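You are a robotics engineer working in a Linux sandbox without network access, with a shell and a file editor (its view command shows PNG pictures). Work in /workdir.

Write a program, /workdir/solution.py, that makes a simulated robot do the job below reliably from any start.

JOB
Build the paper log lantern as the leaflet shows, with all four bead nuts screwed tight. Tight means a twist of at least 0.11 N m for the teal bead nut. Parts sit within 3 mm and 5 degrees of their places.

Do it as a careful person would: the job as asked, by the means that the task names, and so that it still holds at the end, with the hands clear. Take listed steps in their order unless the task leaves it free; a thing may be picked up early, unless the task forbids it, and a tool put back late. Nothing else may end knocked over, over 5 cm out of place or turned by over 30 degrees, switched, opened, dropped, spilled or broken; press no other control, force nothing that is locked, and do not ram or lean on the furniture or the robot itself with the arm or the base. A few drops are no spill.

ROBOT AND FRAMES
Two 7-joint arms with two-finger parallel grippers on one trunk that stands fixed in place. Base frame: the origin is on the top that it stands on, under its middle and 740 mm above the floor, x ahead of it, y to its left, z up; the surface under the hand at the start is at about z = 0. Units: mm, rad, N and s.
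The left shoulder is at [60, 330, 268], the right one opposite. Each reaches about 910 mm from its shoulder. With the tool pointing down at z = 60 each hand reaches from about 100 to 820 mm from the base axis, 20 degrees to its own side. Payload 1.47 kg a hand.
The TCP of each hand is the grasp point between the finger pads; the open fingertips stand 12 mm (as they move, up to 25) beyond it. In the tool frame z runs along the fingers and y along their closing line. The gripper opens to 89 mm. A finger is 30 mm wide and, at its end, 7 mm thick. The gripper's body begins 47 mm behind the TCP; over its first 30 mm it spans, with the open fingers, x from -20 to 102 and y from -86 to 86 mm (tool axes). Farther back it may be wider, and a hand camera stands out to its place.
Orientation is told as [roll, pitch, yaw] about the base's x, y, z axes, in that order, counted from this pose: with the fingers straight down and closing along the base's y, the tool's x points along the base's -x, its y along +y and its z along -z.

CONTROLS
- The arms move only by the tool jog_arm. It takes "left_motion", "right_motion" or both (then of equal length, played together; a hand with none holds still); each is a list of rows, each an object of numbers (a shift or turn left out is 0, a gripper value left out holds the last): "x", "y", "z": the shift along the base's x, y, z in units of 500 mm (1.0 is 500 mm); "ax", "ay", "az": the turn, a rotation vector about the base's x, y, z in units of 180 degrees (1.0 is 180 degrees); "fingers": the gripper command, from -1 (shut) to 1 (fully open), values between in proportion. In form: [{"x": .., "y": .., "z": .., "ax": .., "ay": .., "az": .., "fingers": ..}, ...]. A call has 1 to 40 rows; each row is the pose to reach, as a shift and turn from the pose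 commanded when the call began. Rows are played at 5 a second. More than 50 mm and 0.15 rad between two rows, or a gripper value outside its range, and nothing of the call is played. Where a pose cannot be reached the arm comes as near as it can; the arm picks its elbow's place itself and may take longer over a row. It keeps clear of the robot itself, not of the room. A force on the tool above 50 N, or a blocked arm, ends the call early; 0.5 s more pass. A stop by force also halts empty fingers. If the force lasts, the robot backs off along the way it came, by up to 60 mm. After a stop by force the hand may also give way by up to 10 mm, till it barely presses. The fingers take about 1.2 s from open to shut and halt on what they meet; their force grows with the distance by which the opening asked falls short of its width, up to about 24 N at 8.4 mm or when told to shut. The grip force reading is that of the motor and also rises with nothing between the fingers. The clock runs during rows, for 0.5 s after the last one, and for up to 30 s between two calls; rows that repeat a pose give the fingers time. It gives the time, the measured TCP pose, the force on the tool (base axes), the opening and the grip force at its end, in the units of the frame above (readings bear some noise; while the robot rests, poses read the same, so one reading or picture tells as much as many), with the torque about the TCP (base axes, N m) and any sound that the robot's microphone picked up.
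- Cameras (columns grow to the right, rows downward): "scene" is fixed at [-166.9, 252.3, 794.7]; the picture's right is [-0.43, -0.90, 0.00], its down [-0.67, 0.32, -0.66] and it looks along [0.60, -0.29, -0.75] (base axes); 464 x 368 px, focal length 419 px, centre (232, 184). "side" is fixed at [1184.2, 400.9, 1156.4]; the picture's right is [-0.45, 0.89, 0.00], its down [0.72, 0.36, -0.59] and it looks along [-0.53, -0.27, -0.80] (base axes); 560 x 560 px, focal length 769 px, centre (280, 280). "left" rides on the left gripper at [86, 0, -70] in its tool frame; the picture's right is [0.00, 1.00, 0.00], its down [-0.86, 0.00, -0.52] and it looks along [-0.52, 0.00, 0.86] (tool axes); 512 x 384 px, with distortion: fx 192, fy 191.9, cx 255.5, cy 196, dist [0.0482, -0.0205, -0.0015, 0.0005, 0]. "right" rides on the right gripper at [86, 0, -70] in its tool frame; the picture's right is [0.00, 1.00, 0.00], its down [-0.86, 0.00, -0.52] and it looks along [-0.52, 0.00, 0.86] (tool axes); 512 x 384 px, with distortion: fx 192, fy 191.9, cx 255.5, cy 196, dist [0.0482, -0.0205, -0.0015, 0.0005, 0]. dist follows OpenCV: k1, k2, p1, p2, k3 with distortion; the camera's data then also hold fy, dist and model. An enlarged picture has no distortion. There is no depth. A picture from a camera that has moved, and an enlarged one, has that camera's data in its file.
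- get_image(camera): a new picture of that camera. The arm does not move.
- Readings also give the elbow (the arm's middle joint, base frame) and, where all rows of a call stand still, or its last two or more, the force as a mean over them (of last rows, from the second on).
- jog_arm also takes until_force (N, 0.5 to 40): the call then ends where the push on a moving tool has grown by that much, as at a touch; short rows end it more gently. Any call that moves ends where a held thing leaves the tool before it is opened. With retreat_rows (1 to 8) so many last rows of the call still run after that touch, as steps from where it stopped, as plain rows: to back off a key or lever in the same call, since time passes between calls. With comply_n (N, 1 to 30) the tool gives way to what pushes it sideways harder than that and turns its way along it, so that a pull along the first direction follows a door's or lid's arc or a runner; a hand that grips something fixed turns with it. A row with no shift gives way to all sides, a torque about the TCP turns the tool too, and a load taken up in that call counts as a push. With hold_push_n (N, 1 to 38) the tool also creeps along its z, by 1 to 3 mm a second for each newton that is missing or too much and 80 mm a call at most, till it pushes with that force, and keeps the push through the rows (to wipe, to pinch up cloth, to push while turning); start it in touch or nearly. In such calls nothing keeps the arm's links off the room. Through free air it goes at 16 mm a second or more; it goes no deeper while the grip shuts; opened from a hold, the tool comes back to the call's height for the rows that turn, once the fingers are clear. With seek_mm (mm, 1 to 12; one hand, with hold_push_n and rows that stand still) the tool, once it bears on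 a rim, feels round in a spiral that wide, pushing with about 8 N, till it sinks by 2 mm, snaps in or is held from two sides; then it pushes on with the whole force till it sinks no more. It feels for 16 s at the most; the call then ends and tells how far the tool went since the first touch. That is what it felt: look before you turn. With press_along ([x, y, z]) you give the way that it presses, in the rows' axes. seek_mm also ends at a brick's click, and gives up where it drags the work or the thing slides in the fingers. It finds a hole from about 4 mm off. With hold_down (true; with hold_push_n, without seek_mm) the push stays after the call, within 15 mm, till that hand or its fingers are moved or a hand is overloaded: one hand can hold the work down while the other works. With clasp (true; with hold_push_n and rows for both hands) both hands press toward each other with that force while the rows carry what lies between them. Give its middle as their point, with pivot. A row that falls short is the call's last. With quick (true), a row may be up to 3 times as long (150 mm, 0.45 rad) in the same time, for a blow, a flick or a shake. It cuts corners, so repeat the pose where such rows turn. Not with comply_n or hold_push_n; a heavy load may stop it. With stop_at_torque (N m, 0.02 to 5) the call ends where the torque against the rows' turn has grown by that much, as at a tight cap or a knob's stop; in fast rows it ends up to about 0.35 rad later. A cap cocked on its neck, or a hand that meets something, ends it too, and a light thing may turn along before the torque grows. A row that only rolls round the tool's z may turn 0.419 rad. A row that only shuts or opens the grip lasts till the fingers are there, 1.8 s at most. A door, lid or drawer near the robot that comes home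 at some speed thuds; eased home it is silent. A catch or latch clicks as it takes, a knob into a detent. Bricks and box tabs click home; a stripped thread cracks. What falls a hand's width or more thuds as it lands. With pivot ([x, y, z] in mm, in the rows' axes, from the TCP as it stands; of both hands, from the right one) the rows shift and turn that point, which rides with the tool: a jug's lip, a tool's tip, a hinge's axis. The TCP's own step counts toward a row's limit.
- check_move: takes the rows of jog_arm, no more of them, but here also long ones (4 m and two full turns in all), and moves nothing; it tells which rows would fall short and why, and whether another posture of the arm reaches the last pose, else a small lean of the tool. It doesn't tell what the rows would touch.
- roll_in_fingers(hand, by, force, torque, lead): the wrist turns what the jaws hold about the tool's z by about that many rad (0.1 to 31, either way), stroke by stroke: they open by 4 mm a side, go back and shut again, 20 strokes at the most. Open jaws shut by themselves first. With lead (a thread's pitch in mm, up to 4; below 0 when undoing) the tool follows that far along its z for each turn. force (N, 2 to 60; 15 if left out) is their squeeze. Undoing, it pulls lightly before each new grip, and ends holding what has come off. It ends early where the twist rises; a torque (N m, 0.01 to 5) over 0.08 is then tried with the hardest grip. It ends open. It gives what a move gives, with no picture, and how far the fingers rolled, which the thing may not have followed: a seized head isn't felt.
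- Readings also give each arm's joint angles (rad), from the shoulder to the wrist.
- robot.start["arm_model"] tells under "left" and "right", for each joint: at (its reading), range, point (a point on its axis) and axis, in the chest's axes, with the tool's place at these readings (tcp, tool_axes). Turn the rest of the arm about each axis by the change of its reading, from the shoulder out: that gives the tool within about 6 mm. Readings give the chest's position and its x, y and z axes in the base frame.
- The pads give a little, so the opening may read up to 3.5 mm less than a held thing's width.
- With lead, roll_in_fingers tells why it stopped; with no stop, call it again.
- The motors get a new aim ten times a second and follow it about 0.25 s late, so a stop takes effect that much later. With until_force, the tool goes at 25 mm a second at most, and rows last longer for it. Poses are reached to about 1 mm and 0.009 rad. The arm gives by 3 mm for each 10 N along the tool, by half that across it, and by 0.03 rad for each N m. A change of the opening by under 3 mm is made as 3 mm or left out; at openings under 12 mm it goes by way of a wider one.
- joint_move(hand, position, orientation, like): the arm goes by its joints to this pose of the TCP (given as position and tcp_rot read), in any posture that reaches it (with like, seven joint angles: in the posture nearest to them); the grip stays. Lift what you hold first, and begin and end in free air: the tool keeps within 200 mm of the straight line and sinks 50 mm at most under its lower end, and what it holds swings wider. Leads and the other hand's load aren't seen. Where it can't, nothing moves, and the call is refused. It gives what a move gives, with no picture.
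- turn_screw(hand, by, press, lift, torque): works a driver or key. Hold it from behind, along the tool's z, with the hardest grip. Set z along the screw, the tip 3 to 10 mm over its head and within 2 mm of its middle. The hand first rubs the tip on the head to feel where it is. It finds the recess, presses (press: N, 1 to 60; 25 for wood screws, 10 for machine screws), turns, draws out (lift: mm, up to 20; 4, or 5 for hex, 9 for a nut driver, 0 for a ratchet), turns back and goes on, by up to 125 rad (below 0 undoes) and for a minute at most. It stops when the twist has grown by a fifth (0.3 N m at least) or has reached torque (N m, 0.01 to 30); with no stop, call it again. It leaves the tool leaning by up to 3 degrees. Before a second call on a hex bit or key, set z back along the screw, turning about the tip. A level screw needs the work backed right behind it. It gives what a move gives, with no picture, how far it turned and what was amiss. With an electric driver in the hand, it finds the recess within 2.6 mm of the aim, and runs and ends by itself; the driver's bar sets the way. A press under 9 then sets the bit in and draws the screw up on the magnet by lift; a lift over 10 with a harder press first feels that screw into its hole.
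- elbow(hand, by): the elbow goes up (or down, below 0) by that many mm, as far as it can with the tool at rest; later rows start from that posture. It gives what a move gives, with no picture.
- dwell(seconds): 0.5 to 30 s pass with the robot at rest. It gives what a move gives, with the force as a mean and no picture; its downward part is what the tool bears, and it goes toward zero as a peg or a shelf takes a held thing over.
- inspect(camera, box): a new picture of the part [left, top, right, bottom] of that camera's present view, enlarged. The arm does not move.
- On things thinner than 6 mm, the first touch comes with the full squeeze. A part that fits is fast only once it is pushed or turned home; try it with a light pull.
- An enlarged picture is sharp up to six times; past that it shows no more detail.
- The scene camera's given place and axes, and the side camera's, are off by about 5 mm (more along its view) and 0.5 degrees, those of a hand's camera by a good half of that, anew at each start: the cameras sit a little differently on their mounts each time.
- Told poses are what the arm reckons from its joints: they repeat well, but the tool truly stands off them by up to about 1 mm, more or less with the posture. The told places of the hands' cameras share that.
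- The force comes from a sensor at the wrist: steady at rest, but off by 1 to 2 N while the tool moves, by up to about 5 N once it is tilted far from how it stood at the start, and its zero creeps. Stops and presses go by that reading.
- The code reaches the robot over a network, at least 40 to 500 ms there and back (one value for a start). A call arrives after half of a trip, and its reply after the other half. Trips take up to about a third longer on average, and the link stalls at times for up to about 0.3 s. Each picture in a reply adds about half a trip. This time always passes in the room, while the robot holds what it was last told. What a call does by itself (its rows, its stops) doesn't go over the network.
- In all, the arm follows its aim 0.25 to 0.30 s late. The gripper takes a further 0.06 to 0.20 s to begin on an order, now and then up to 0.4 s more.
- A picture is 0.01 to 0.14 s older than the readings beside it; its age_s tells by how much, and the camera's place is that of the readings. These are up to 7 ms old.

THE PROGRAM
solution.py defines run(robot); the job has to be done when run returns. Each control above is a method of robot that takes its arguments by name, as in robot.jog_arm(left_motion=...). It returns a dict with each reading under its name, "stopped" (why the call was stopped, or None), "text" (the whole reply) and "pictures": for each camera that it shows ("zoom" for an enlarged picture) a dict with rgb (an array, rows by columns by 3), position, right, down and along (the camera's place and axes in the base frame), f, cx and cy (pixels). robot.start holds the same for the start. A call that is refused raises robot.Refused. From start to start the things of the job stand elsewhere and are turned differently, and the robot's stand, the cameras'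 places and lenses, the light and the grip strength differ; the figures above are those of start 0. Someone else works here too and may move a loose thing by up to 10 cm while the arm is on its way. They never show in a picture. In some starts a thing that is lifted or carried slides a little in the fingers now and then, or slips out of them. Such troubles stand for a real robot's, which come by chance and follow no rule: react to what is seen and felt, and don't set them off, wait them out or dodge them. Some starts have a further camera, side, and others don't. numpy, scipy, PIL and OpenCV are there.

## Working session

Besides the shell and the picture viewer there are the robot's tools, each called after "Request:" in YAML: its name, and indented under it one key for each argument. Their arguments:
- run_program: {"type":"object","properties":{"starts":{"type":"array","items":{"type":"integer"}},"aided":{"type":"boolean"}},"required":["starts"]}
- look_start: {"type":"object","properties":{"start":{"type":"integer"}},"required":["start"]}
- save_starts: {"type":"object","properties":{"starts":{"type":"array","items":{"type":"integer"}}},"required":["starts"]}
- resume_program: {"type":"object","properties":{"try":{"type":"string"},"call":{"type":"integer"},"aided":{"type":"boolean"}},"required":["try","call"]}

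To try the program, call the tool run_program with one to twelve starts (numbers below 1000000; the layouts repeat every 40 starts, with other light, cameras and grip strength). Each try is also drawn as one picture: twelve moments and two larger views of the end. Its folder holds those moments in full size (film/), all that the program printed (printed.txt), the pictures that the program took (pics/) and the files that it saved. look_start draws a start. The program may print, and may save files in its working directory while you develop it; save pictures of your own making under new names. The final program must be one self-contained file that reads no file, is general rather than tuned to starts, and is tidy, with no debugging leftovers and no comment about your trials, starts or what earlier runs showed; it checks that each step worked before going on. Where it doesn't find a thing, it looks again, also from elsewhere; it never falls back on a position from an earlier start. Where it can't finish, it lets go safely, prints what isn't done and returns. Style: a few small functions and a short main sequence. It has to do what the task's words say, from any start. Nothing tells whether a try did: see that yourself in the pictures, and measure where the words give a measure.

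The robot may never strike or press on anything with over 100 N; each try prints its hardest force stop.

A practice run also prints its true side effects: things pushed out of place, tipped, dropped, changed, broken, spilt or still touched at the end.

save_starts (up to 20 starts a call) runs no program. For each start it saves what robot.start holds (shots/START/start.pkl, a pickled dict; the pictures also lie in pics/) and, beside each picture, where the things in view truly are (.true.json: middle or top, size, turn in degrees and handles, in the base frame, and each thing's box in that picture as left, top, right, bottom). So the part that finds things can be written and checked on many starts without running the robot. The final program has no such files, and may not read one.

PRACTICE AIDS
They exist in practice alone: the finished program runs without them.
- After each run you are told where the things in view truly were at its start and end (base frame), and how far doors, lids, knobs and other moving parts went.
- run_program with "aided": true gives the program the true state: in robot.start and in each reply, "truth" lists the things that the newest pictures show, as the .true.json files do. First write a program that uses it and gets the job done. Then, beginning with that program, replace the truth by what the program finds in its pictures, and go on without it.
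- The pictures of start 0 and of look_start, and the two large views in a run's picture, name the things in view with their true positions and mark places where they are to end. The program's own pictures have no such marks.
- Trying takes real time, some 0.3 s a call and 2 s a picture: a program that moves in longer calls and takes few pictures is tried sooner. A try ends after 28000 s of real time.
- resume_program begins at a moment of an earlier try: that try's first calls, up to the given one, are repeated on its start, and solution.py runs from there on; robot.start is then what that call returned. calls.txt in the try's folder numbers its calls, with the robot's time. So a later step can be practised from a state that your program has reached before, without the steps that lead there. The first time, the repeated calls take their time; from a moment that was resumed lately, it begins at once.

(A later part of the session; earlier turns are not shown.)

```bash
cd /workdir && cat src/35_spot.py src/40_chain.py src/45_body.py src/50_arm.py
```

```text
# ---------------------------------------------------------------- spotting things by colour and size

COLOURS = {     # log of red over green, of green over blue, and of the brightness, all against the table
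    "table": (0, 0, -0.1), "black": (0, 0, -1.6), "light": (0.02, 0.05, 0.4), "base": (0.26, 0.22, -0.2),
    "brown": (0.3, 0.38, -0.2), "frame": (0.15, 0.28, 0.2), "gold": (0.21, 0.8, 0.15), "shade": (0.7, -0.07, -0.5),
    "inside": (0.5, 0, -1.4), "nut": (-0.55, -0.01, -0.1)}
FOOTPRINTS = {  # two heights at which to look, half length, half width, rounding, number of turns to try
    "base": ((3, 12), 66, 66, 0, 12), "frame": ((1, 5), 64, 64, 0, 24), "shade": ((3, 57), 27, 27, 27, 1),
    "gold": ((6, 10), 64, 9, 0, 24), "brown": ((6, 10), 64, 9, 0, 24), "light": ((15, 16), 19, 19, 19, 1),
    "nut": ((3, 14), 13, 13, 13, 1), "lantern": ((0, 14), 66, 66, 0, 12)}
ALIKE = {"base": ("base", "brown"), "brown": ("base", "brown"), "frame": ("frame", "gold"),
         "shade": ("shade", "inside"), "light": ("light", "frame"), "lantern": tuple(COLOURS)[1:]}
LEAN = 0.477    # of the leaflet
PANELS = {42: (-153, -30, 125), 122: (-153, -51, 51, 153), 210: (-153, -51, 51, 153)}    # its pictures, row by row


class Chart:
    """A square of the table, on which views are laid out as if seen from above."""

    def __init__(self, middle, half, step):
        self.step, line = step, np.arange(-half, half + 1, step)
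        self.xy = np.stack(np.meshgrid(middle[0] + line, middle[1] + line), -1)

    def holds(self, points):
        return ((points[:, :2] > self.xy[0, 0] + 15) & (points[:, :2] < self.xy[-1, -1] - 15)).all()

    def colours(self, view, z):
        """The colour of each cell against the table's, and whether the view shows the cell."""
        points = np.dstack([self.xy, np.full(self.xy.shape[:2], z)])
        uv = view.project(points)
        seen = view.contains(uv) & (view.sample(view.cover(view.hiding), uv) <= -99)
        seen &= (points - view.camera[:3, 3]) @ view.camera[:3, 2] > 20
        logs = np.log(view.sample(view.rgb, uv).astype(np.float32) + 8)
        colour = np.dstack([logs[..., 0] - logs[..., 1], logs[..., 1] - logs[..., 2], logs.max(2)])
        plain = seen & (np.abs(colour[..., :2]).max(2) < 0.14) & (colour[..., 2] > 4.1)
        if plain.sum() < 50:
            return colour, seen & False
        colour -= np.median(colour[plain], 0)
        weight, size = (plain & (np.abs(colour[..., 2]) < 0.3)).astype(np.float32), (int(130 / self.step),) * 2
        colour[..., 2] -= cv2.blur(colour[..., 2] * weight, size) / (cv2.blur(weight, size) + 0.05)
        return colour, seen

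    def matches(self, view, z, names):
        """The cells whose nearest colour is one of the named, and the cells that the view shows."""
        colour, seen = self.colours(view, z)
        misses = (colour[:, :, None] - np.float32(list(COLOURS.values()))) ** 2 @ np.float32((1, 1, 0.2))
        return seen & np.isin(misses.argmin(2), [list(COLOURS).index(name) for name in names]), seen

    def stencil(self, half, yaw):
        """The coordinates, in a frame turned by yaw, of the cells round a cell."""
        line = np.arange(-(half // self.step), half // self.step + 1) * self.step
        x, y = np.meshgrid(line, line)
        return x * np.cos(yaw) + y * np.sin(yaw), y * np.cos(yaw) - x * np.sin(yaw)


def average(image, mask):
    return cv2.filter2D(image.astype(np.float32), -1, mask / np.float32(mask.sum()), borderType=cv2.BORDER_CONSTANT)


def spot(view, kind, chart, least=0.6, heights=None):
    """The places, with their scores, where a view shows the colour and size of a kind of part."""
    own_heights, length, width, rounding, turns = FOOTPRINTS[kind]
    (low, seen), (high, seen_high) = (chart.matches(view, z, ALIKE.get(kind, [kind])) for z in heights or own_heights)
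    mine, hidden = low & high, ~(seen & seen_high)
    if rounding:        # these may show a hole
        mine = binary_fill_holes(low) & binary_fill_holes(high)
    handle = chart.matches(view, 53, ["gold"])[0] if kind == "frame" else None
    yaws, scores = np.arange(turns) * np.pi / 24, []
    for yaw in yaws:
        x, y = chart.stencil(np.hypot(length, width) + 20, yaw)
        out = outside(np.abs(x) - length + rounding, np.abs(y) - width + rounding) - rounding
        score = average(mine, out < -1.5) - average(mine + 0.4 * hidden, (out > 3) & (out < 13))
        if kind == "light":     # on its side it fills only the middle
            score += (average(mine, out < -10) - average(mine, out < -1.5)) / 2
        if kind == "frame":
            score += 0.1 * average(handle, (np.abs(x) < 32) & (np.abs(y) < 6))
        scores.append(cv2.GaussianBlur(score, (0, 0), 2 / chart.step))
    scores = np.array(scores)
    best, found = scores.max(0), []
    while best.max() > least and len(found) < 8:
        cell = np.unravel_index(best.argmax(), best.shape)
        found.append((flat(*chart.xy[cell], 0, yaws[scores[:, cell[0], cell[1]].argmax()]), best[cell]))
        local = np.abs((chart.xy - chart.xy[cell]) @ found[-1][0][:2, :2])
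        best[(local[..., 0] < length + width) & (local[..., 1] < 2 * width + 6)] = 0
    return found


def spot_leaflet(views, chart):
    """The pose of the middle of the leaflet's lower edge (y to the back) that best fits its rows of pictures."""
    yaws = np.arange(72) * np.pi / 36
    scores = np.zeros((len(yaws),) + chart.xy.shape[:2])
    for row, columns in PANELS.items():
        ink, paper = 0, 0
        for view in views:
            colour, seen = chart.colours(view, row * np.cos(LEAN))
            warmth = seen * (colour[..., 0] + colour[..., 1])
            warmth -= percentile_filter(warmth, 25, 13).clip(0, 0.15)
            ink = ink + seen * np.clip((warmth - 0.08) / 0.08, -1, 1)
            paper = paper - 1.0 * (seen & (warmth > 0.08))
        for k, yaw in enumerate(yaws):
            x, y = chart.stencil(250, yaw)
            off, on_row = np.abs(x[..., None] - columns).min(2), np.abs(y - row * np.sin(LEAN)) < 7
            scores[k] += average(ink, on_row & (off < 22)) + 2 * average(paper, on_row & (off > 38) & (np.abs(x) < 225))
    k, row, column = np.unravel_index(scores.argmax(), scores.shape)
    return flat(*chart.xy[row, column], 0, yaws[k]), scores.max()


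# ---------------------------------------------------------------- the arm's kinematics

class Chain:
    """Forward and inverse kinematics of one arm, for many postures at a time."""

    def __init__(self, model, chest):
        self.limits = np.array(model["range"])
        self.points, self.axes = np.array(model["point"]) + chest, np.array(model["axis"])
        self.axes /= np.linalg.norm(self.axes, axis=1, keepdims=True)
        tool = np.eye(4)
        tool[:3] = np.c_[Rotation.from_matrix(np.transpose(model["tool_axes"])).as_matrix(), model["tcp"] + chest]
        upright = self.links(-np.array([model["at"]]))[0]
        self.points = apply(upright, self.points[:, None])[:, 0]
        self.axes = np.einsum("jab,jb->ja", upright[:, :3, :3], self.axes)
        self.home = upright[6] @ tool
        self.shoulder = self.points[0]
        self.signs = np.sign(self.axes.sum(1))

    def links(self, q):
        """How each link is displaced from the upright arm: N x 7 poses."""
        turns = Rotation.from_rotvec((q[..., None] * self.axes).reshape(-1, 3)).as_matrix().reshape(-1, 7, 3, 3)
        T = np.tile(np.eye(4), (len(q), 7, 1, 1))
        T[..., :3, :3], T[..., :3, 3] = turns, self.points - (turns @ self.points[..., None])[..., 0]
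        for j in range(1, 7):
            T[:, j] = T[:, j - 1] @ T[:, j]
        return T

    def tool(self, q):
        return self.links(q)[:, 6] @ self.home

    def solve(self, goals, q, rounds=25):
        """The postures nearest to q that reach the goals, and which of them do."""
        for _ in range(rounds):
            links = self.links(q)
            tool = links[:, 6] @ self.home
            turn = Rotation.from_matrix(goals[:, :3, :3] @ tool[:, :3, :3].transpose(0, 2, 1)).as_rotvec()
            error = np.c_[(goals[:, :3, 3] - tool[:, :3, 3]) / 300, turn]
            axes = np.einsum("njab,jb->nja", links[..., :3, :3], self.axes)
            arms = (tool[:, None, :3, 3] - apply(links, self.points[:, None])[:, :, 0]) / 300
            J = np.concatenate([np.cross(axes, arms), axes], 2)
            step = (J @ np.linalg.solve(J.transpose(0, 2, 1) @ J + 2e-3 * np.eye(6), error[..., None]))[..., 0]
            q = q + step / np.maximum(1, np.abs(step).max(1, keepdims=True) / 0.4)
        return q, np.linalg.norm(error, axis=1) < 2e-3

    def postures(self, goals, swing):
        """Elbow-up postures for the goals, with the elbow swung sideways by swing, and which of them exist."""
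        wrist = goals[:, :3, 3] - 247 * goals[:, :3, 2] - self.shoulder
        heading, reach = np.arctan2(wrist[:, 1], wrist[:, 0]), np.hypot(wrist[:, 0], wrist[:, 1]) - 76
        span = np.clip(np.hypot(reach, wrist[:, 2]), 140, 635)
        upper = np.arctan2(reach, wrist[:, 2]) - np.arccos((span ** 2 - 34600) / (595 * span)) - 0.18
        bend = 3.54 - np.arccos((211900 - span ** 2) / 209100)
        lean = np.arctan2(goals[:, 0, 2] * np.cos(heading) + goals[:, 1, 2] * np.sin(heading), -goals[:, 2, 2])
        spin = np.arctan2(goals[:, 1, 0], goals[:, 0, 0]) - heading
        q = np.stack([heading + swing, upper, -swing + 0 * upper, bend, 0 * upper,
                      np.pi - upper - bend - lean, -spin], 1) * self.signs
        q, found = self.solve(goals, q)
        q[:, ::2] = (q[:, ::2] + np.pi) % (2 * np.pi) - np.pi
        return q, found & (self.room(q) > 0.08)

    def raised(self, first, last, reach):
        """The posture with these first and last joints that holds the tool high and upright, reach from the shoulder."""
        q = self.postures((flat(self.shoulder[0] + reach, self.shoulder[1], 420) @ DOWN)[None], 0.0)[0][0]
        return np.r_[first, q[1:6], last]

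    def lifted(self, q):
        """The posture that holds the tool higher than q does, and turned the same."""
        q = self.solve(shifted(self.tool(q[None]), z=150), q[None])[0][0]
        return np.clip(np.r_[q[:3], max(q[3], 0.7), q[4:]], self.limits[:, 0] + 0.1, self.limits[:, 1] - 0.1)

    def room(self, q):
        """How far the joints are from their ends, the stretched elbow counting as one."""
        return np.minimum(np.minimum(q - self.limits[:, 0], self.limits[:, 1] - q).min(1), q[:, 3] - 0.6)


# ---------------------------------------------------------------- keeping clear: the robot as balls, things as boxes

ARM_BALLS = np.array([      # link, middle (upright right arm, from its shoulder) and radius
    (0, 0, -10, 0, 54), (1, 0, 35, 0, 52), (1, 0, 70, 0, 52), (1, 0, 85, 60, 42), (1, 0, 60, 120, 47),
    (1, 0, 10, 160, 52), (1, 0, 0, 200, 48), (2, 10, 0, 240, 50), (2, 52, 20, 293, 50), (3, 52, -50, 293, 50),
    (3, 20, -65, 340, 44), (3, -25, -20, 385, 48), (3, -25, 0, 420, 46), (4, -25, 0, 470, 46),
    (4, -25, -35, 515, 36), (4, -25, -70, 560, 30), (4, -25, -85, 600, 28), (4, -25, -62, 635, 44),
    (5, -25, 10, 635, 46), (5, -60, 10, 650, 46), (5, -101, 0, 650, 44), (5, -101, 0, 690, 44)], float)
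HAND_BALLS = np.array(      # middle (tool frame) and radius
    [(5, y, z, 29) for y in (-28, 0, 28) for z in (-72, -105)] +
    [(0, -15, -140, 42), (0, 15, -140, 42), (0, 0, -170, 42), (-42, 0, -90, 20), (-42, 0, -112, 20),
     (94, 0, -84, 26), (68, 0, -103, 18), (44, 0, -118, 18)], float)


def fill(spans, radius):
    """Balls that fill a box."""
    lines = [np.linspace(low + radius, high - radius, max(1, round((high - low) / radius / 1.8)))
             for low, high in spans]
    middles = block(*lines)
    return np.c_[middles, np.full(len(middles), radius * 1.1)]


def hand_balls(opening):
    fingers = [fill(spans, min(high - low for low, high in spans) / 2) for spans in finger_boxes(opening)]
    return np.vstack(fingers + [HAND_BALLS])


def carried(T, balls):
    middles = apply(T, balls[:, :3])
    return np.concatenate([middles, np.broadcast_to(balls[:, 3:], middles.shape[:-1] + (1,))], -1)


def arm_balls(chain, q):
    upright = ARM_BALLS[:, 1:4] * (1, -np.sign(chain.shoulder[1]), 1) + chain.shoulder
    middles = apply(chain.links(q)[:, ARM_BALLS[:, 0].astype(int)], upright[:, None])[:, :, 0]
    return np.concatenate([middles, np.broadcast_to(ARM_BALLS[:, 4:], middles.shape[:-1] + (1,))], -1)


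def post(start, end, radius):
    """A row of balls."""
    middles = np.linspace(start, end, int(np.linalg.norm(np.subtract(end, start)) / radius) + 2)
    return np.c_[middles, np.full(len(middles), radius)]


def box(T, spans, rounding=0.0):
    """An obstacle: the inverse pose of its middle, its half sizes, the radius of its upright edges, its top."""
    return inv(T @ pose(np.mean(spans, 1))), np.ptp(spans, axis=1) / 2, rounding, apply(T, block(*spans))[:, 2].max()


def drum(T, radius, low, high):
    return box(T, ((-radius, radius), (-radius, radius), (low, high)), radius)


def bulk(kind, T):
    """The obstacles that a part makes."""
    if kind == "base":
        return [box(T, ((-66, 66), (-66, 66), (0, PLATE)))] + [drum(T @ flat(*xy), 3, 0, ROD_TOP) for xy in CORNERS]
    if kind == "frame":
        return [box(T, ((-64, 64), (-64, 64), (0, FRAME))), box(T, ((-44, 44), (-6, 6), (0, 58)), 6)]
    if kind in ("gold", "brown"):
        return [box(T, ((-64, 64), (-9, 9), (0, LOG)))]
    return [drum(T, piece[:, 0].max(), 0, piece[:, 2].max()) for piece in SOLIDS[kind]]


def room_bulk(leaflet, wall):
    """The leaflet, the table, the walls and what stands in the back corners."""
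    return [box(leaflet @ pose(turn=(-LEAN, 0, 0)), ((-230, 230), (-12, 60), (0, 322))),
            box(leaflet, ((-230, 230), (120, 220), (0, 288))),
            box(leaflet, ((-2000, 2000), (-2000, 2000), (-200, -10))),
            box(leaflet, ((-2000, 2000), (wall, 2000), (0, 2000))),
            box(leaflet, ((-2000, -780), (-2000, 2000), (0, 2000))),
            box(leaflet, ((-650, -440), (60, 220), (0, 200))), box(leaflet, ((460, 650), (70, 220), (0, 100)))]


MAST = [drum(flat(-5, 0), 50, 0, 90), box(flat(0, 0), ((-107, 72), (-27, 27), (88, 108)), 25),
        drum(pose((-8, 0, 100), (0, -0.25, 0)), 20, 0, 900)]
MAST_BALLS = np.vstack([post((-5, 0, 20), (-5, 0, 60), 52), post((-80, 0, 98), (50, 0, 98), 28),
                        post((-8, 0, 100), (-160, 0, 700), 22)])


def clearance(balls, boxes):
    """The least gap, up to 50 mm, between a set of balls and the boxes, for each set."""
    least, bottoms = np.full(balls.shape[:-1], 50.0), balls[..., 2] - balls[..., 3]
    for into, half, rounding, top in boxes:
        low = bottoms < top + 25
        x, y, z = (np.abs(apply(into, balls[low][:, :3])) - half + (rounding, rounding, 0)).T
        least[low] = np.minimum(least[low], outside(outside(x, y) - rounding, z) - balls[low][:, 3])
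    return least.min(-1)


def ball_clearance(balls, others):
    """The least gap between a set of balls and the others, for each set."""
    return np.array([(cdist(each[:, :3], others[:, :3]) - each[:, 3:] - others[:, 3]).min() for each in balls])


# ---------------------------------------------------------------- driving an arm

UNKNOWN = np.eye(4)


class Trouble(Exception):
    """A step went otherwise than planned."""


class NoWay(Trouble):
    """A move was not begun."""


class Arm:
    def __init__(self, robot, name, readings):
        self.robot, self.name, self.readings = robot, name, readings
        self.chain = Chain(readings["arm_model"][name], np.array(readings["chest position"]))
        self.column = post(self.chain.shoulder * (1, 1, 0) + (0, 0, 15), self.chain.shoulder, 58)
        self.lens = View(readings["pictures"][name])
        self.camera_in_tool = inv(self.tool) @ self.lens.told
        self.mount = UNKNOWN        # correction to the told place of the camera
        self.aim = self.tool        # the pose last commanded
        self.held = None            # the part in the fingers, in the tool's frame
        self.resting = self.q       # the posture in which the arm waits
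        self.shunned = []           # postures to which there was no way

    def reading(self, key):
        return np.array(self.readings[self.name + "_" + key])

    @property
    def tool(self):
        turn = Rotation.from_euler("xyz", self.reading("tcp_rot")).as_rotvec()
        return pose(self.reading("position"), turn) @ DOWN

    @property
    def q(self):
        return self.reading("joint angles")

    @property
    def spin(self):
        """The last joint's angle, counted about the tool's z."""
        return self.q[6] * self.chain.signs[6]

    @property
    def opening(self):
        return float(self.reading("grip_width"))

    @property
    def rests(self):
        return np.abs(self.resting - self.q)[:6].max() < 0.1

    def balls(self, q):
        return np.vstack([self.column, arm_balls(self.chain, q[None])[0],
                          carried(self.chain.tool(q[None])[0], hand_balls(self.opening))])

    def is_at(self, goal, distance, angle):
        shift, turn = difference(self.tool, goal)
        return np.linalg.norm(shift) < distance and np.linalg.norm(turn) < angle

    def call(self, control, goal, **arguments):
        """Run a control that is to end at the goal. Tells whether it did."""
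        try:
            reply = getattr(self.robot, control)(**arguments)
        except self.robot.Refused as refusal:
            raise NoWay(f"{control} was refused: {refusal}")
        self.readings.update(reply)
        TRACE(self, control, arguments, reply)
        give = np.linalg.norm(self.reading("contact_force")) / 2
        there = not reply["stopped"] and self.is_at(goal, 4 + give, 0.04)
        self.aim = goal if there else self.tool
        return there

    def play(self, shift, turn, count, rest=0, fingers=None, **options):
        """Make a shift and a turn in so many rows, and stay for some more."""
        whole, count = np.r_[shift / 500, turn / np.pi], min(int(count) + 1, 40 - rest)
        rows = [dict(zip(("x", "y", "z", "ax", "ay", "az"), (whole * min(k / count, 1)).tolist()))
                for k in range(1, count + rest + 1)]
        if fingers is not None:
            rows[0]["fingers"] = float(np.clip(fingers / 44.35 - 1, -1, 1))
        goal = pose(self.aim[:3, 3] + shift, turn)
        goal[:3, :3] = goal[:3, :3] @ self.aim[:3, :3]
        return self.call("jog_arm", goal, **{self.name + "_motion": rows}, **options)

    def jog(self, goal, step=25.0, **options):
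        """Go straight to a pose, step mm a row."""
        shift, turn = difference(self.aim, goal)
        return self.play(shift, turn, max(np.linalg.norm(shift) / step, np.linalg.norm(turn) / 0.13), **options)

    def roll(self, angle, step=0.4, **options):
        """Turn about the tool's z, step rad a row."""
        return self.play(np.zeros(3), self.aim[:3, 2] * angle, abs(angle) / step, **options)

    def move(self, goal, step=25.0, **options):
        if not self.jog(goal, step, **options):
            raise Trouble(f"the hand did not get to its place ({self.readings['stopped']})")

    def fingers(self, opening):
        aim = self.aim
        self.jog(aim, rest=1, fingers=opening)
        self.aim = self.tool if self.readings["stopped"] else aim

    def swing_to(self, q):
        """Go by the joints to a posture."""
        goal = self.chain.tool(q[None])[0]
        angles = Rotation.from_matrix((goal @ DOWN)[:3, :3]).as_euler("xyz")
        if not self.call("joint_move", goal, hand=self.name, position=goal[:3, 3].tolist(),
                         orientation=angles.tolist(), like=q.tolist()):
            raise Trouble(f"the arm did not get to its place ({self.readings['stopped']})")

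    def in_own_view(self):
        """The parts of the hand that its camera sees."""
        return [apply(self.tool, block(*spans)) for spans in finger_boxes(self.opening) + [PALM]]

    def look(self, points):
        """A picture from the hand's camera, enlarged round the points."""
        uv = self.lens.project(points, self.tool @ self.camera_in_tool)
        low, high = np.clip(uv.min(0) - 14, 0, (420, 310)), np.minimum(uv.max(0) + 14, (511, 383))
        box = np.r_[low, np.maximum(high, low + 30)].round().tolist()
        self.readings.update(self.robot.inspect(camera=self.name, box=box))
        view = View(self.readings["pictures"]["zoom"], self.mount)
        view.hiding = self.in_own_view()
        return view
```

```bash
cd /workdir && cat src/60_plan.py src/70_look.py
```

```text
# ---------------------------------------------------------------- what is known, and planning

GRIPS = {       # width, height of the fingertips and of the touch over the part's foot, room on each side when open
    "light": (38, 6.5, 11, 6), "shade": (54, 28, 45, 7), "gold": (18, 1.5, 8, 5), "brown": (18, 1.5, 8, 5),
    "frame": (11, 40, 52, 8), "nut": (25, 3, 8, 5), "base": (5, 48, 68, 8)}
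LOGS = ("gold", "brown")
OBLONG = LOGS + ("frame", "base")
HIGH = 150.0    # how far the hand backs off from a grip before it travels
STRIDE = 120.0  # a load is carried in stages of this length, which keeps it slow
TILTS = (0.0, 0.15, 0.3, 0.45, 0.6, 0.75, 0.9, 1.05)
SKEWS = (0.0, 0.4, -0.4, 0.8, -0.8)


class Part:
    def __init__(self, kind, T, roll=0.0):
        self.kind, self.T, self.roll = kind, T, roll
        self.trust, self.sharpness = 0.0, 0.0       # how sure it is that the part is there, and just where

    @property
    def lie(self):
        return lying(self.kind, self.roll)

    @property
    def clouds(self):
        return [apply(self.T @ self.lie, piece) for piece in SOLIDS[self.kind]]

    @property
    def bulk(self):
        return bulk(self.kind, self.T @ self.lie)

    @property
    def pieces(self):
        """What gives the part's edges in a picture."""
        return [apply(self.lie, piece) for piece in SOLIDS[self.kind] + MARKS[self.kind] * (not self.roll)]


def open_width(kind, skew=0.0):
    return GRIPS[kind][0] / np.cos(skew) + 30 * abs(np.tan(skew)) + 2 * GRIPS[kind][3]


def part_balls(kind):
    clouds = [np.stack([piece.min(0), piece.max(0)], 1) for piece in SOLIDS[kind]]
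    return np.vstack([fill(spans, np.clip(np.ptp(spans, axis=1).min() / 2, 6, 13)) for spans in clouds])


def grasps(kind, tilts, skew=0.0):
    """Poses of the tool, in the part's frame, that grip a part. Fingers that stand askew turn it as they shut."""
    width, floor, touch, _ = GRIPS[kind]
    half, poses = open_width(kind, skew) / 2 + 7, []
    for tilt in tilts:
        for heading in np.arange(24 if tilt else 1 if kind in OBLONG else 12) * np.pi / 12:
            lean = np.array([np.cos(heading), np.sin(heading), 0])
            z = lean * np.sin(tilt) - (0, 0, np.cos(tilt))
            y = np.cross(z, (1, 0, 0) if kind in OBLONG else lean)
            if abs(y[2]) * half > {"frame": 99, "base": 0.2}.get(kind, 0.22 * (open_width(kind) / 2 + 7)):
                continue
            for y in (y / np.linalg.norm(y), -y / np.linalg.norm(y)):
                G = np.eye(4)
                G[:3, :3] = np.c_[np.cross(y, z), y, z]
                height = floor - apply(G, block((-16, 16), (-half, half), [tip_depth(width)]))[:, 2].min()
                pad = G[:3, 0] * np.clip(-25 * G[2, 0], -8, 8)
                pad += z * (touch - height - pad[2]) / z[2]
                poses.append(flat(0, 0, 0, skew) @ shifted(G, -pad[0], -pad[1], height))
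    return np.array(poses)


def righting_grasps(part):
    """Poses of the tool that grip a round part on its side, leaning over its top."""
    middle, poses = (part.lie @ flat(0, 0, min(middle_of(part.kind)[2], GRIPS[part.kind][2])))[:3, 3], []
    for tilt in TILTS[:5]:
        G = pose(middle, (tilt, 0, 0)) @ flat(0, 0, 0, np.pi / 2) @ DOWN
        beyond = min(13, (middle[2] - 1.5 - 16 * np.sin(tilt)) / np.cos(tilt))
        poses += [backed(G, tip_depth(GRIPS[part.kind][0]) - beyond)] * int(beyond > 3)
    return np.array(poses)


def righted(part, G):
    """The pose in the tool that, set level on the table, turns a toppled part back as far as the hand can lean."""
    lean = np.arctan2(G[1, 2], -G[2, 2])
    back = pose(turn=(-np.clip(part.roll, lean - 1, lean + 1), 0, 0))
    fingers = [apply(G, block(*spans)) for spans in finger_boxes(open_width(part.kind))]
    low = apply(back, np.vstack(part.pieces + fingers))[:, 2].min()
    return inv(shifted(back @ G, 0, -apply(back @ part.lie, middle_of(part.kind)[None])[0, 1], 1 - low))


def backed(T, distance):
    return T @ pose((0, 0, -distance))


class Bench:
    """The two arms and what is known of the things round them."""

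    def __init__(self, robot):
        self.robot, self.readings = robot, dict(robot.start)
        self.arms = [Arm(robot, name, self.readings) for name in ("left", "right")]
        self.cameras = list(robot.start["pictures"])
        self.leaflet, self.base = None, None
        self.room = []      # obstacles that stay
        self.loose = []     # parts on the table
        self.built = []     # parts on the base, in its frame

    def other(self, arm):
        return self.arms[arm is self.arms[0]]

    def trusted(self):
        return [part for part in self.loose if part.trust > 0.6]

    def placed(self, step):
        return Part(step.kind, self.base.T @ step.T)

    def lantern(self):
        return [self.base] + [self.placed(step) for step in self.built] if self.base else []

    def parts(self, but=None):
        return [part for part in self.loose + self.lantern() if part is not but]

    def obstacles(self, but=None):
        return self.room + [obstacle for part in self.parts(but) for obstacle in part.bulk]

    def gaps(self, arm, q, hand, obstacles, other=None):
        """For each posture, the gap from the hand to the obstacles; the arm and the robot itself count as nearer."""
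        hands, arms = carried(arm.chain.tool(q), hand), arm_balls(arm.chain, q)
        other = self.other(arm).balls(self.other(arm).resting if other is None else other)
        coarse = hands[:, hand[:, 3] > 6]
        return np.min([clearance(hands, obstacles), clearance(arms[:, 3:], obstacles) - 10,
                       ball_clearance(coarse, np.vstack([other, arm.column])) - 20, ball_clearance(arms, other) - 28], 0)

    def choose(self, arm, goals, hand, obstacles, bonus=0.0, rise=HIGH):
        """Of the goals for the tool, the one that is best reached along the tool's z.
        Gives its score, its index and the posture at the start of that way; None if there is none."""
        backs = np.array([0, 0.07, 0.16, 0.3, 0.5, 0.75, 1]) * rise
        ways = np.stack([backed(goals, back) for back in backs], 1)
        low, found = arm.chain.postures(goals, 0.0)
        index = np.flatnonzero(found & (np.abs(low[:, 6]) < 2.85))
        if not len(index):
            return None
        q, found = arm.chain.postures(ways[index].reshape(-1, 4, 4), 0.0)
        gaps = np.where(found, self.gaps(arm, q, hand, obstacles), -99).reshape(len(index), -1).min(1)
        q = q.reshape(len(index), -1, 7)
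        gaps[np.abs(np.diff(q, axis=1)).max((1, 2)) > 0.8] = -99
        for shunned in arm.shunned:
            gaps[np.abs(q[:, -1] - shunned).max(1) < 0.3] = -99
        room = arm.chain.room(low[index])
        scores = np.minimum(gaps, 6) + 0.1 * np.minimum(gaps, 20) + 8 * np.minimum(room, 0.5) - \
            0.2 * np.abs(q[:, -1, 6] - arm.q[6]) + np.broadcast_to(bonus, len(goals))[index]
        best = np.where(gaps > 1, scores, -np.inf).argmax()
        return (scores[best], index[best], q[best, -1]) if gaps[best] > 1 else None

    def plan_grip(self, arm, part, tilts):
        """The best grasp of a part: its score, the tool's pose in the part's frame, the posture to start from and
        the skew of the fingers. A log that is hard to reach may be taken near an end, and askew."""
        toppled, awkward = part.roll and part.kind not in LOGS, len(tilts) > 1 and part.kind in LOGS
        for skew in SKEWS if awkward else (0.0,):
            poses, obstacles = righting_grasps(part) if toppled else grasps(part.kind, tilts, skew), self.obstacles(part)
            leans = np.arccos(-poses[:, 2, 2].clip(-1, 1)) + 10 * poses[:, 2, 1] ** 2 + 2 * abs(skew)
            if awkward:
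                poses, leans = np.vstack([flat(x, 0) @ poses for x in (0, -45, 45)]), np.r_[leans, leans + 0.25, leans + 0.25]
            if part.kind == "base":
                poses, leans = np.vstack([flat(x, y, 0, np.arctan2(x, -y)) @ poses for x, y in CORNERS]), np.tile(leans, 4)
                obstacles += part.bulk
            found = self.choose(arm, part.T @ poses, hand_balls(open_width(part.kind, skew)), obstacles,
                                leans * (10 if toppled else -10))
            if found:
                return found[0], poses[found[1]], found[2], skew
        return None

    def rest_posture(self, arm):
        """A posture far from the work, to which the arm can swing clear of the room."""
        headings, work = np.arange(-2.0, 0.7, 0.1), (self.leaflet @ flat(0, -250))[:3, 3]
        q = np.array([arm.chain.raised(heading, 0.0, reach) for heading in headings for reach in (260, 320, 380)])
        balls = np.concatenate([arm_balls(arm.chain, q)[:, 3:], carried(arm.chain.tool(q), HAND_BALLS)], 1)
        room, now = clearance(balls, self.room), np.abs(headings - arm.q[0]).argmin()
        way = [room.reshape(-1, 3).max(1)[min(k, now):max(k, now) + 1].min() for k in range(len(headings))]
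        busy = post(self.other(arm).chain.shoulder + (0, 0, 150), work + (0, 0, 400), 100)
        away = np.linalg.norm(arm.chain.tool(q)[:, :2, 3] - work[:2], axis=1)
        room = 3 * room + 12 * np.minimum(room, 15) + 5 * np.repeat(way, 3)
        return q[(room + ball_clearance(balls, busy) + 0.5 * away).argmax()]

    def rest(self, arm):
        if not arm.rests:
            self.travel(arm, arm.resting)

    def route(self, arm, q):
        """A clear way to a posture, over higher postures if need be. After a failure other ways come first."""
        hand, obstacles, chain = hand_balls(arm.opening), self.obstacles(), arm.chain
        if arm.held:
            hand = np.vstack([hand, carried(arm.held.T, part_balls(arm.held.kind))])

        def gap(*route):
            way = np.vstack([np.linspace(a, b, 16) for a, b in zip(route, route[1:])])
            return self.gaps(arm, way, hand, obstacles, self.other(arm).q).min()

        routes = [[q]]
        for first, last in zip(*[[chain.lifted(end)] + [chain.raised(end[0], end[6], reach) for reach in (380, 260)]
                                 for end in (arm.q, q)]):
            routes += [[first, q], [last, q], [first, last, q], [first, np.r_[last[:6], first[6]], last, q]]
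        enough, skipped = min(12, gap(arm.q, arm.q) - 2, gap(q, q) - 2), 3 * len(arm.shunned) % len(routes)
        route = max(routes[skipped:] + routes[:skipped], key=lambda route: min(enough, gap(arm.q, *route)))
        if gap(arm.q, *route) < min(-4, gap(arm.q, arm.q) - 2):
            raise NoWay("there is no clear way for the arm")
        return route

    def travel(self, arm, q):
        try:
            for goal in self.route(arm, q):
                length = np.linalg.norm(difference(arm.tool, arm.chain.tool(goal[None])[0])[0])
                stages = max(abs(goal[0] - arm.q[0]) / 1.1, length / STRIDE if arm.held else 0)
                for between in np.linspace(arm.q, goal, int(stages) + 2)[1:]:
                    arm.swing_to(between)
        except NoWay:
            arm.shunned.append(q)
            raise


# ---------------------------------------------------------------- looking

COUNTS = {"base": 1, "frame": 1, "shade": 1, "gold": 4, "brown": 4, "light": 1, "nut": 4}
NAMES = {"base": "base", "frame": "top frame", "shade": "shade", "gold": "gold log", "brown": "brown log",
         "light": "tea light", "nut": "bead nut"}
OUTLOOKS = (((-150, -280, 2.4), (150, -280, 0)),     # in the leaflet's frame, each with a turn of the wrist
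            ((350, -150, -2.4), (300, -450, 1.2), (-300, -450, -1.2), (-350, -150, 0)))
LEAFLET = np.vstack([block((-215, 215), (8, 200), [0]), block((-215, 215), (147, 160), [285])])     # less its margin
BALL = 1.1 * lathe([(0, -1), (0.7, -0.7), (1, 0), (0.7, 0.7), (0, 1)], n=8)


def wide_view(bench, camera):
    """A whole picture, with what the robot and the leaflet hide in it marked."""
    view = View(bench.robot.get_image(camera=camera)["pictures"][camera])
    balls = [MAST_BALLS]
    for arm in bench.arms:
        if arm.name == camera:
            view.mount, view.hiding = arm.mount, arm.in_own_view()
        balls.append(arm.balls(arm.q)[:len(arm.column) + 14 if arm.name == camera else None])
    view.hiding += [ball[:3] + BALL * ball[3] for ball in np.vstack(balls)
                    if (ball[:3] - view.camera[:3, 3]) @ view.camera[:3, 2] > 1.3 * ball[3]]
    return view


def covers(part, T, margin):
    """Whether a place lies on a part's footprint."""
    return (np.abs((inv(part.T) @ T)[:2, 3]) < np.array(FOOTPRINTS[part.kind][1:3]) + margin).all()


def sightings(bench, view, kind, chart):
    """Where on the table a view shows parts of a kind, with the scores. On the frame only clear ones count."""
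    plates = [part for part in bench.loose if part.kind in ("base", "frame") and part.kind != kind and part.trust > 0.2]
    for T, score in spot(view, kind, chart):
        x, y = (inv(bench.leaflet) @ T)[:2, 3]
        under = [part.kind for part in plates if covers(part, T, 8)]
        on_frame = under == ["frame"] and kind not in ("base", "light") and score > 0.76
        if T[0, 3] > -50 and abs(x) < 600 and -640 < y < 120 and (on_frame or not under):
            yield shifted(T, z=FRAME * on_frame), score


def in_plain_view(bench, view, chart, part):
    """Whether nothing that is known hides any of a part."""
    cloud = part.clouds[0][::3]
    uv = view.project(np.vstack([cloud + share * (cloud.mean(0) - cloud) for share in (0, 0.3, 0.6, 0.9)]))
    others = [cloud for other in bench.loose if other is not part and other.trust > 0.2 for cloud in other.clouds]
    return chart.holds(cloud) and view.contains(uv, 6).all() and \
        view.sample(view.cover(view.hiding + others), uv[None]).max() < cloud[:, 2].max() + 5


def note(bench, view, chart, weight):
    """Bring the loose parts up to date with a view. Sightings raise the trust in a part, misses lower it."""
    view.hiding.append(apply(bench.leaflet, LEAFLET))
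    if bench.base:
        view.hiding.append(np.vstack([cloud for part in bench.lantern() for cloud in part.clouds]))
    for kind in COUNTS:
        unseen = [part for part in bench.loose if part.kind == kind]
        for T, score in sightings(bench, view, kind, chart):
            part = min(unseen, key=lambda part: apart(part.T, T), default=None)
            if part and apart(part.T, T) < 26:
                unseen.remove(part)
            else:
                part = Part(kind, T)
                bench.loose.append(part)
            if weight * score > part.sharpness or apart(part.T, T) > 8 / weight ** 2 and not part.roll:
                part.T, part.sharpness = T, weight * score
            part.trust = min(1.0, part.trust + weight * (score - 0.45) * 2)
        for part in unseen:
            part.trust -= 1.2 * weight * in_plain_view(bench, view, chart, part)
    bench.loose = [part for part in bench.loose if part.trust > 0]


def missing(bench):
    """The kinds of which fewer parts are known than there must be."""
    return [kind for kind, count in COUNTS.items()
            if sum(part.kind == kind for part in bench.lantern() + bench.trusted()) < count]


def whole_table(bench):
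    return Chart(apply(bench.leaflet, np.array([[0, -260, 0]]))[0], 600, 4)


def look_out(bench, arm, place, spin):
    """Hold a hand high over a place, or towards it. Tells whether there was a way."""
    x, y = place[:2] - arm.chain.shoulder[:2]
    try:
        bench.rest(bench.other(arm))
        bench.travel(arm, arm.chain.raised(np.arctan2(y, x) * arm.chain.signs[0], spin, np.clip(np.hypot(x, y), 280, 520)))
    except Trouble:
        return False
    return True


def survey(bench):
    """Look over the table, from more and more places, till every part is known."""
    for arm in bench.arms:
        bench.rest(arm)
    for camera in bench.cameras:
        note(bench, wide_view(bench, camera), whole_table(bench), 0.5)
    for outlooks in OUTLOOKS:
        for arm in bench.arms:
            for x, y, spin in outlooks:
                if missing(bench) and look_out(bench, arm, (bench.leaflet @ flat(x, y))[:3, 3], spin):
                    note(bench, wide_view(bench, arm.name), whole_table(bench), 0.7)


def glance(bench, arm, part):
    """Look at the table round a part. Gives the part as it lies now, even if it was moved."""
    old = part.T
    note(bench, wide_view(bench, arm.name), Chart(old[:2, 3], 210, 3), 1.0)
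    near = [other for other in bench.trusted() if other.kind == part.kind and apart(other.T, old) < 150]
    if not near:
        raise Trouble(f"the {NAMES[part.kind]} is gone from its place")
    return min(near, key=lambda other: apart(other.T, old))


def close_view(arm, part, others):
    """An enlarged picture of a part, with what the hand's load and the other parts hide in it marked."""
    view = arm.look(np.vstack(part.clouds))
    view.hiding += Part(arm.held.kind, arm.tool @ arm.held.T).clouds if arm.held else []
    view.others = [cloud for other in others if other is not part and apart(other.T, part.T) < 250
                   for cloud in other.clouds]
    return view


def locate(view, part, reach=7.0, pieces=None):
    """Where a view shows a part that lies flat, and the share of its outline that fits."""
    pieces, turn = pieces or part.pieces, reach / 70 if part.kind in OBLONG else 0.27 * bool(part.roll)
    T, share = fit([view], pieces, [search_edges(view, pieces, part.T, reach, turn)], LYING if turn else ROUND)
    SHOW("locate", view, part, T, share)
    return flat(T[0, 3], T[1, 3], part.T[2, 3], yaw_of(T)), share


def locate_log(view, part):
    """A log's place, the share that fits, and its roll, told by where its holes show dark; on its side they don't."""
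    T, share = locate(view, part)
    if share < 0.7:
        T, share = max((locate(view, Part(part.kind, part.T, roll), 12.0) for roll in (0.01, 1.57)), key=lambda found: found[1])
    spots = np.array([ring(1.0, LOG, x + off, n=6) for off in (0, -9, 9) for x in (-PITCH, PITCH)])
    for roll in (0.0, 0.79, -0.79):
        uv = view.project(apply(T @ lying(part.kind, roll), spots))
        holes, *beside = view.sample(view.rgb, uv).mean((1, 2)).reshape(3, 2)
        if (holes < 0.75 * np.min(beside, 0)).any():
            return T, share, roll
    return T, share - 0.25, 1.57


def locate_any_way(view, part):
    """A part's place, the share that fits and its roll. If it fits badly as it was, other ways of lying are tried."""
    fits = [(*locate(view, part), part.roll)]
    if fits[0][1] < (0.7 if part.roll else 0.8):
        guesses = [(0.0, 0.0)] + [(roll, k * np.pi / 6) for roll in ROLLS.get(part.kind, ()) for k in range(12)]
        fits += [(*locate(view, Part(part.kind, part.T @ flat(0, 0, 0, yaw), roll), 10.0), roll) for roll, yaw in guesses]
    T, share, roll = max(fits, key=lambda found: found[1] - 0.15 * (found is not fits[0] and bool(found[2] or part.roll)))
    if part.kind == "nut" and roll in (0, np.pi):       # upside down, it shows its hole
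        top = view.sample(view.rgb, view.project(apply(T, np.array([ring(radius, 21) for radius in range(7)])))).mean(2)
        LOG_("   hole", np.percentile(top, 5) / np.percentile(top, 80))
        roll = np.pi * (np.percentile(top, 5) < 0.5 * np.percentile(top, 80))
    return flat(*T[:3, 3], -np.pi / 2) if roll == np.pi else T, share, roll


def measure(bench, arm, part):
    """Fit the place of a part on the table in an enlarged picture."""
    T, share, roll = (locate_log if part.kind in LOGS else locate_any_way)(close_view(arm, part, bench.parts()), part)
    if share < 0.5:
        part.roll, part.sharpness = 0.0, 0.0
        raise Trouble(f"the {NAMES[part.kind]} is not where it was seen")
    surprise = roll != part.roll or roll and abs(yaw_of(inv(part.T) @ T)) > 0.5
    part.T, part.roll, part.sharpness = T, roll, 2.0
    if surprise:
        raise Trouble(f"the {NAMES[part.kind]} lies otherwise than it seemed")


def lantern_edges(stack, shown):
    """The pieces, in the base's frame, of the base under a stack and of the parts shown on it."""
    low = max([PLATE] + [part.T[2, 3] for part in stack if part.kind in OBLONG])
    return SOLIDS["base"][:1] + MARKS["base"] + [np.maximum(rod, (-99, -99, low)) for rod in RODS] + \
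        [apply(part.T, piece) for part in shown for piece in SOLIDS[part.kind] + MARKS[part.kind][4:]]


def measure_base(bench, arm):
    """Fit the place of the base in an enlarged picture, first with all that is on it, then by what has no play.
    Unless the next part is in the hand, it may be on it too. Tells whether the base was there."""
    base, stack = Part("base", bench.base.T), STEPS[:len(bench.built) + (not arm.held)]
    view = close_view(arm, base, bench.loose + [bench.placed(part) for part in stack[:1] + stack[len(bench.built):]])
    pieces, fits = lantern_edges(stack, bench.built[1:]), []
    for reach, yaw in ((4.0, 0.0), (12.0, 0.0), (12.0, -0.2), (12.0, 0.2), (20.0, 0.0)):
        base.T = bench.base.T @ flat(0, 0, 0, yaw)
        fits.append(locate(view, base, reach, pieces))
        if fits[0][1] > 0.55 and apart(fits[0][0], bench.base.T) < 2:
            break
    T, share = max(fits, key=lambda found: found[1])
    bench.base.trust = float(share > (0.4 if apart(T, bench.base.T) < 2.5 else 0.48))
    if bench.base.trust:
        view.others += [cloud for part in bench.built[:10] for cloud in Part(part.kind, T @ part.T).clouds]
        T = fit([view], lantern_edges(stack, bench.built[10:]), [T], LYING, windows=(1.5, 1.2))[0]
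        bench.base.T = flat(T[0, 3], T[1, 3], 0, yaw_of(T))
    return bench.base.trust


def find_base(bench):
    """Look from above for the base, with what is built on it, round its last place."""
    old, chart = bench.base.T, Chart(bench.base.T[:2, 3], 240, 3)
    top = max([PLATE] + [part.T[2, 3] + 8 for part in bench.built if part.kind in OBLONG])
    for arm in sorted(bench.arms, key=lambda arm: apart(arm.tool, old)):
        for spin in (0.0, 2.4, -2.4):
            if look_out(bench, arm, old[:3, 3], spin):
                for T, score in spot(wide_view(bench, arm.name), "lantern", chart, 0.5, (5, top)):
                    LOG_("   lantern", T[:2, 3].round(), round(np.degrees(yaw_of(T))), score)
                    bench.base.T = T @ flat(0, 0, 0, np.round(yaw_of(inv(T) @ old) / (np.pi / 2)) * np.pi / 2)
                    if measure_base(bench, arm):
                        return
                bench.base.T = old
    raise Trouble("the base is nowhere to be seen")


def along_grain(view, T):
    """The base's pose, turned so that its x runs along the grain of its wood."""
    xy = Chart((0, 0), 58, 1).xy
    uv = view.project(apply(T, np.dstack([xy, np.full(xy.shape[:2], PLATE)])))
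    grey = cv2.GaussianBlur(np.log(view.sample(view.rgb, uv).sum(2) + 20.0), (0, 0), 1.5)
    wood = view.contains(uv) & (view.sample(view.cover(view.hiding + view.others), uv) <= -99)
    across, along = (np.median(np.abs(slope[wood])) for slope in np.gradient(grey))
    LOG_("   grain", across / along)
    return T if across > along else T @ flat(0, 0, 0, np.pi / 2)


def measure_held(arm):
    """Fit the place of a held part in the tool's frame. Its height and tilt there change only on clear evidence."""
    held = arm.held
    view = arm.look(np.vstack(Part(held.kind, arm.tool @ held.T).clouds))
    part, spin = Part(held.kind, arm.tool @ held.T), 0.03 if held.kind in OBLONG else 1e-4
    firm, *slid = (fit([view], part.pieces, [search_edges(view, part.pieces, shifted(part.T, z=-sink), 4.0, 0)],
                       (5, 2, 3 * give, 0.03 * give, 0.06 * give, spin))
                   for sink, give in ((0, 0.08), (0, 1), (3, 1), (6, 1), (9, 1), (12, 1)))
    slid = max(slid, key=lambda found: found[1])
    T, share = slid if slid[1] > firm[1] + 0.15 and (slid[0][2, 3] < part.T[2, 3] or firm[1] < 0.6) else firm
    SHOW("held", view, part, T, share)
    LOG_("   slid", round(firm[1], 2), round(slid[1], 2), (inv(part.T) @ slid[0])[:3, 3].round(1))
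    if share < 0.48 or tilt_of(T) > 0.06:
        raise Trouble(f"the {NAMES[held.kind]} has shifted in the fingers")
    held.T = inv(arm.tool) @ (T if held.kind in OBLONG else flat(*T[:3, 3], yaw_of(T)))


def calibrate(bench, arm, base):
    """Find how the hand's camera sits, from pictures of a large part taken at several turns of the wrist."""
    bench.rest(bench.other(arm))
    for part in [base] + [part for part in bench.trusted() if part.kind == "frame"]:
        goals = np.array([part.T @ flat(0, 0, 165, yaw) @ DOWN for yaw in np.arange(24) * np.pi / 12])
        q, found = arm.chain.postures(goals, 0.0)
        q = q[found & (bench.gaps(arm, q, hand_balls(88), bench.obstacles()) > 12) & (np.abs(q[:, 6]) < 2.7)]
        if len(q) > 8 and np.ptp(q[:, 6]) > 2.8:
            break
    else:
        return
    views, starts = [], []
    for posture in q[q[:, 6].argsort()][np.linspace(0, len(q) - 1, 3).astype(int)]:
        bench.travel(arm, posture)
        views.append(close_view(arm, part, bench.parts()))
        part.T = locate(views[-1], part, 12.0)[0]
        starts.append(part.T)
    T, share = fit(views, part.pieces, starts, LYING, MOUNT, (4, 4, 3, 2, 1.5, 1.2))
    LOG_("calibration", arm.name, part.kind, share, views[0].mount[:3, 3].round(2), np.degrees(Rotation.from_matrix(views[0].mount[:3, :3]).as_rotvec()).round(2))
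    if share > 0.5:
        arm.mount, part.T = views[0].mount, flat(T[0, 3], T[1, 3], 0, yaw_of(T))
```

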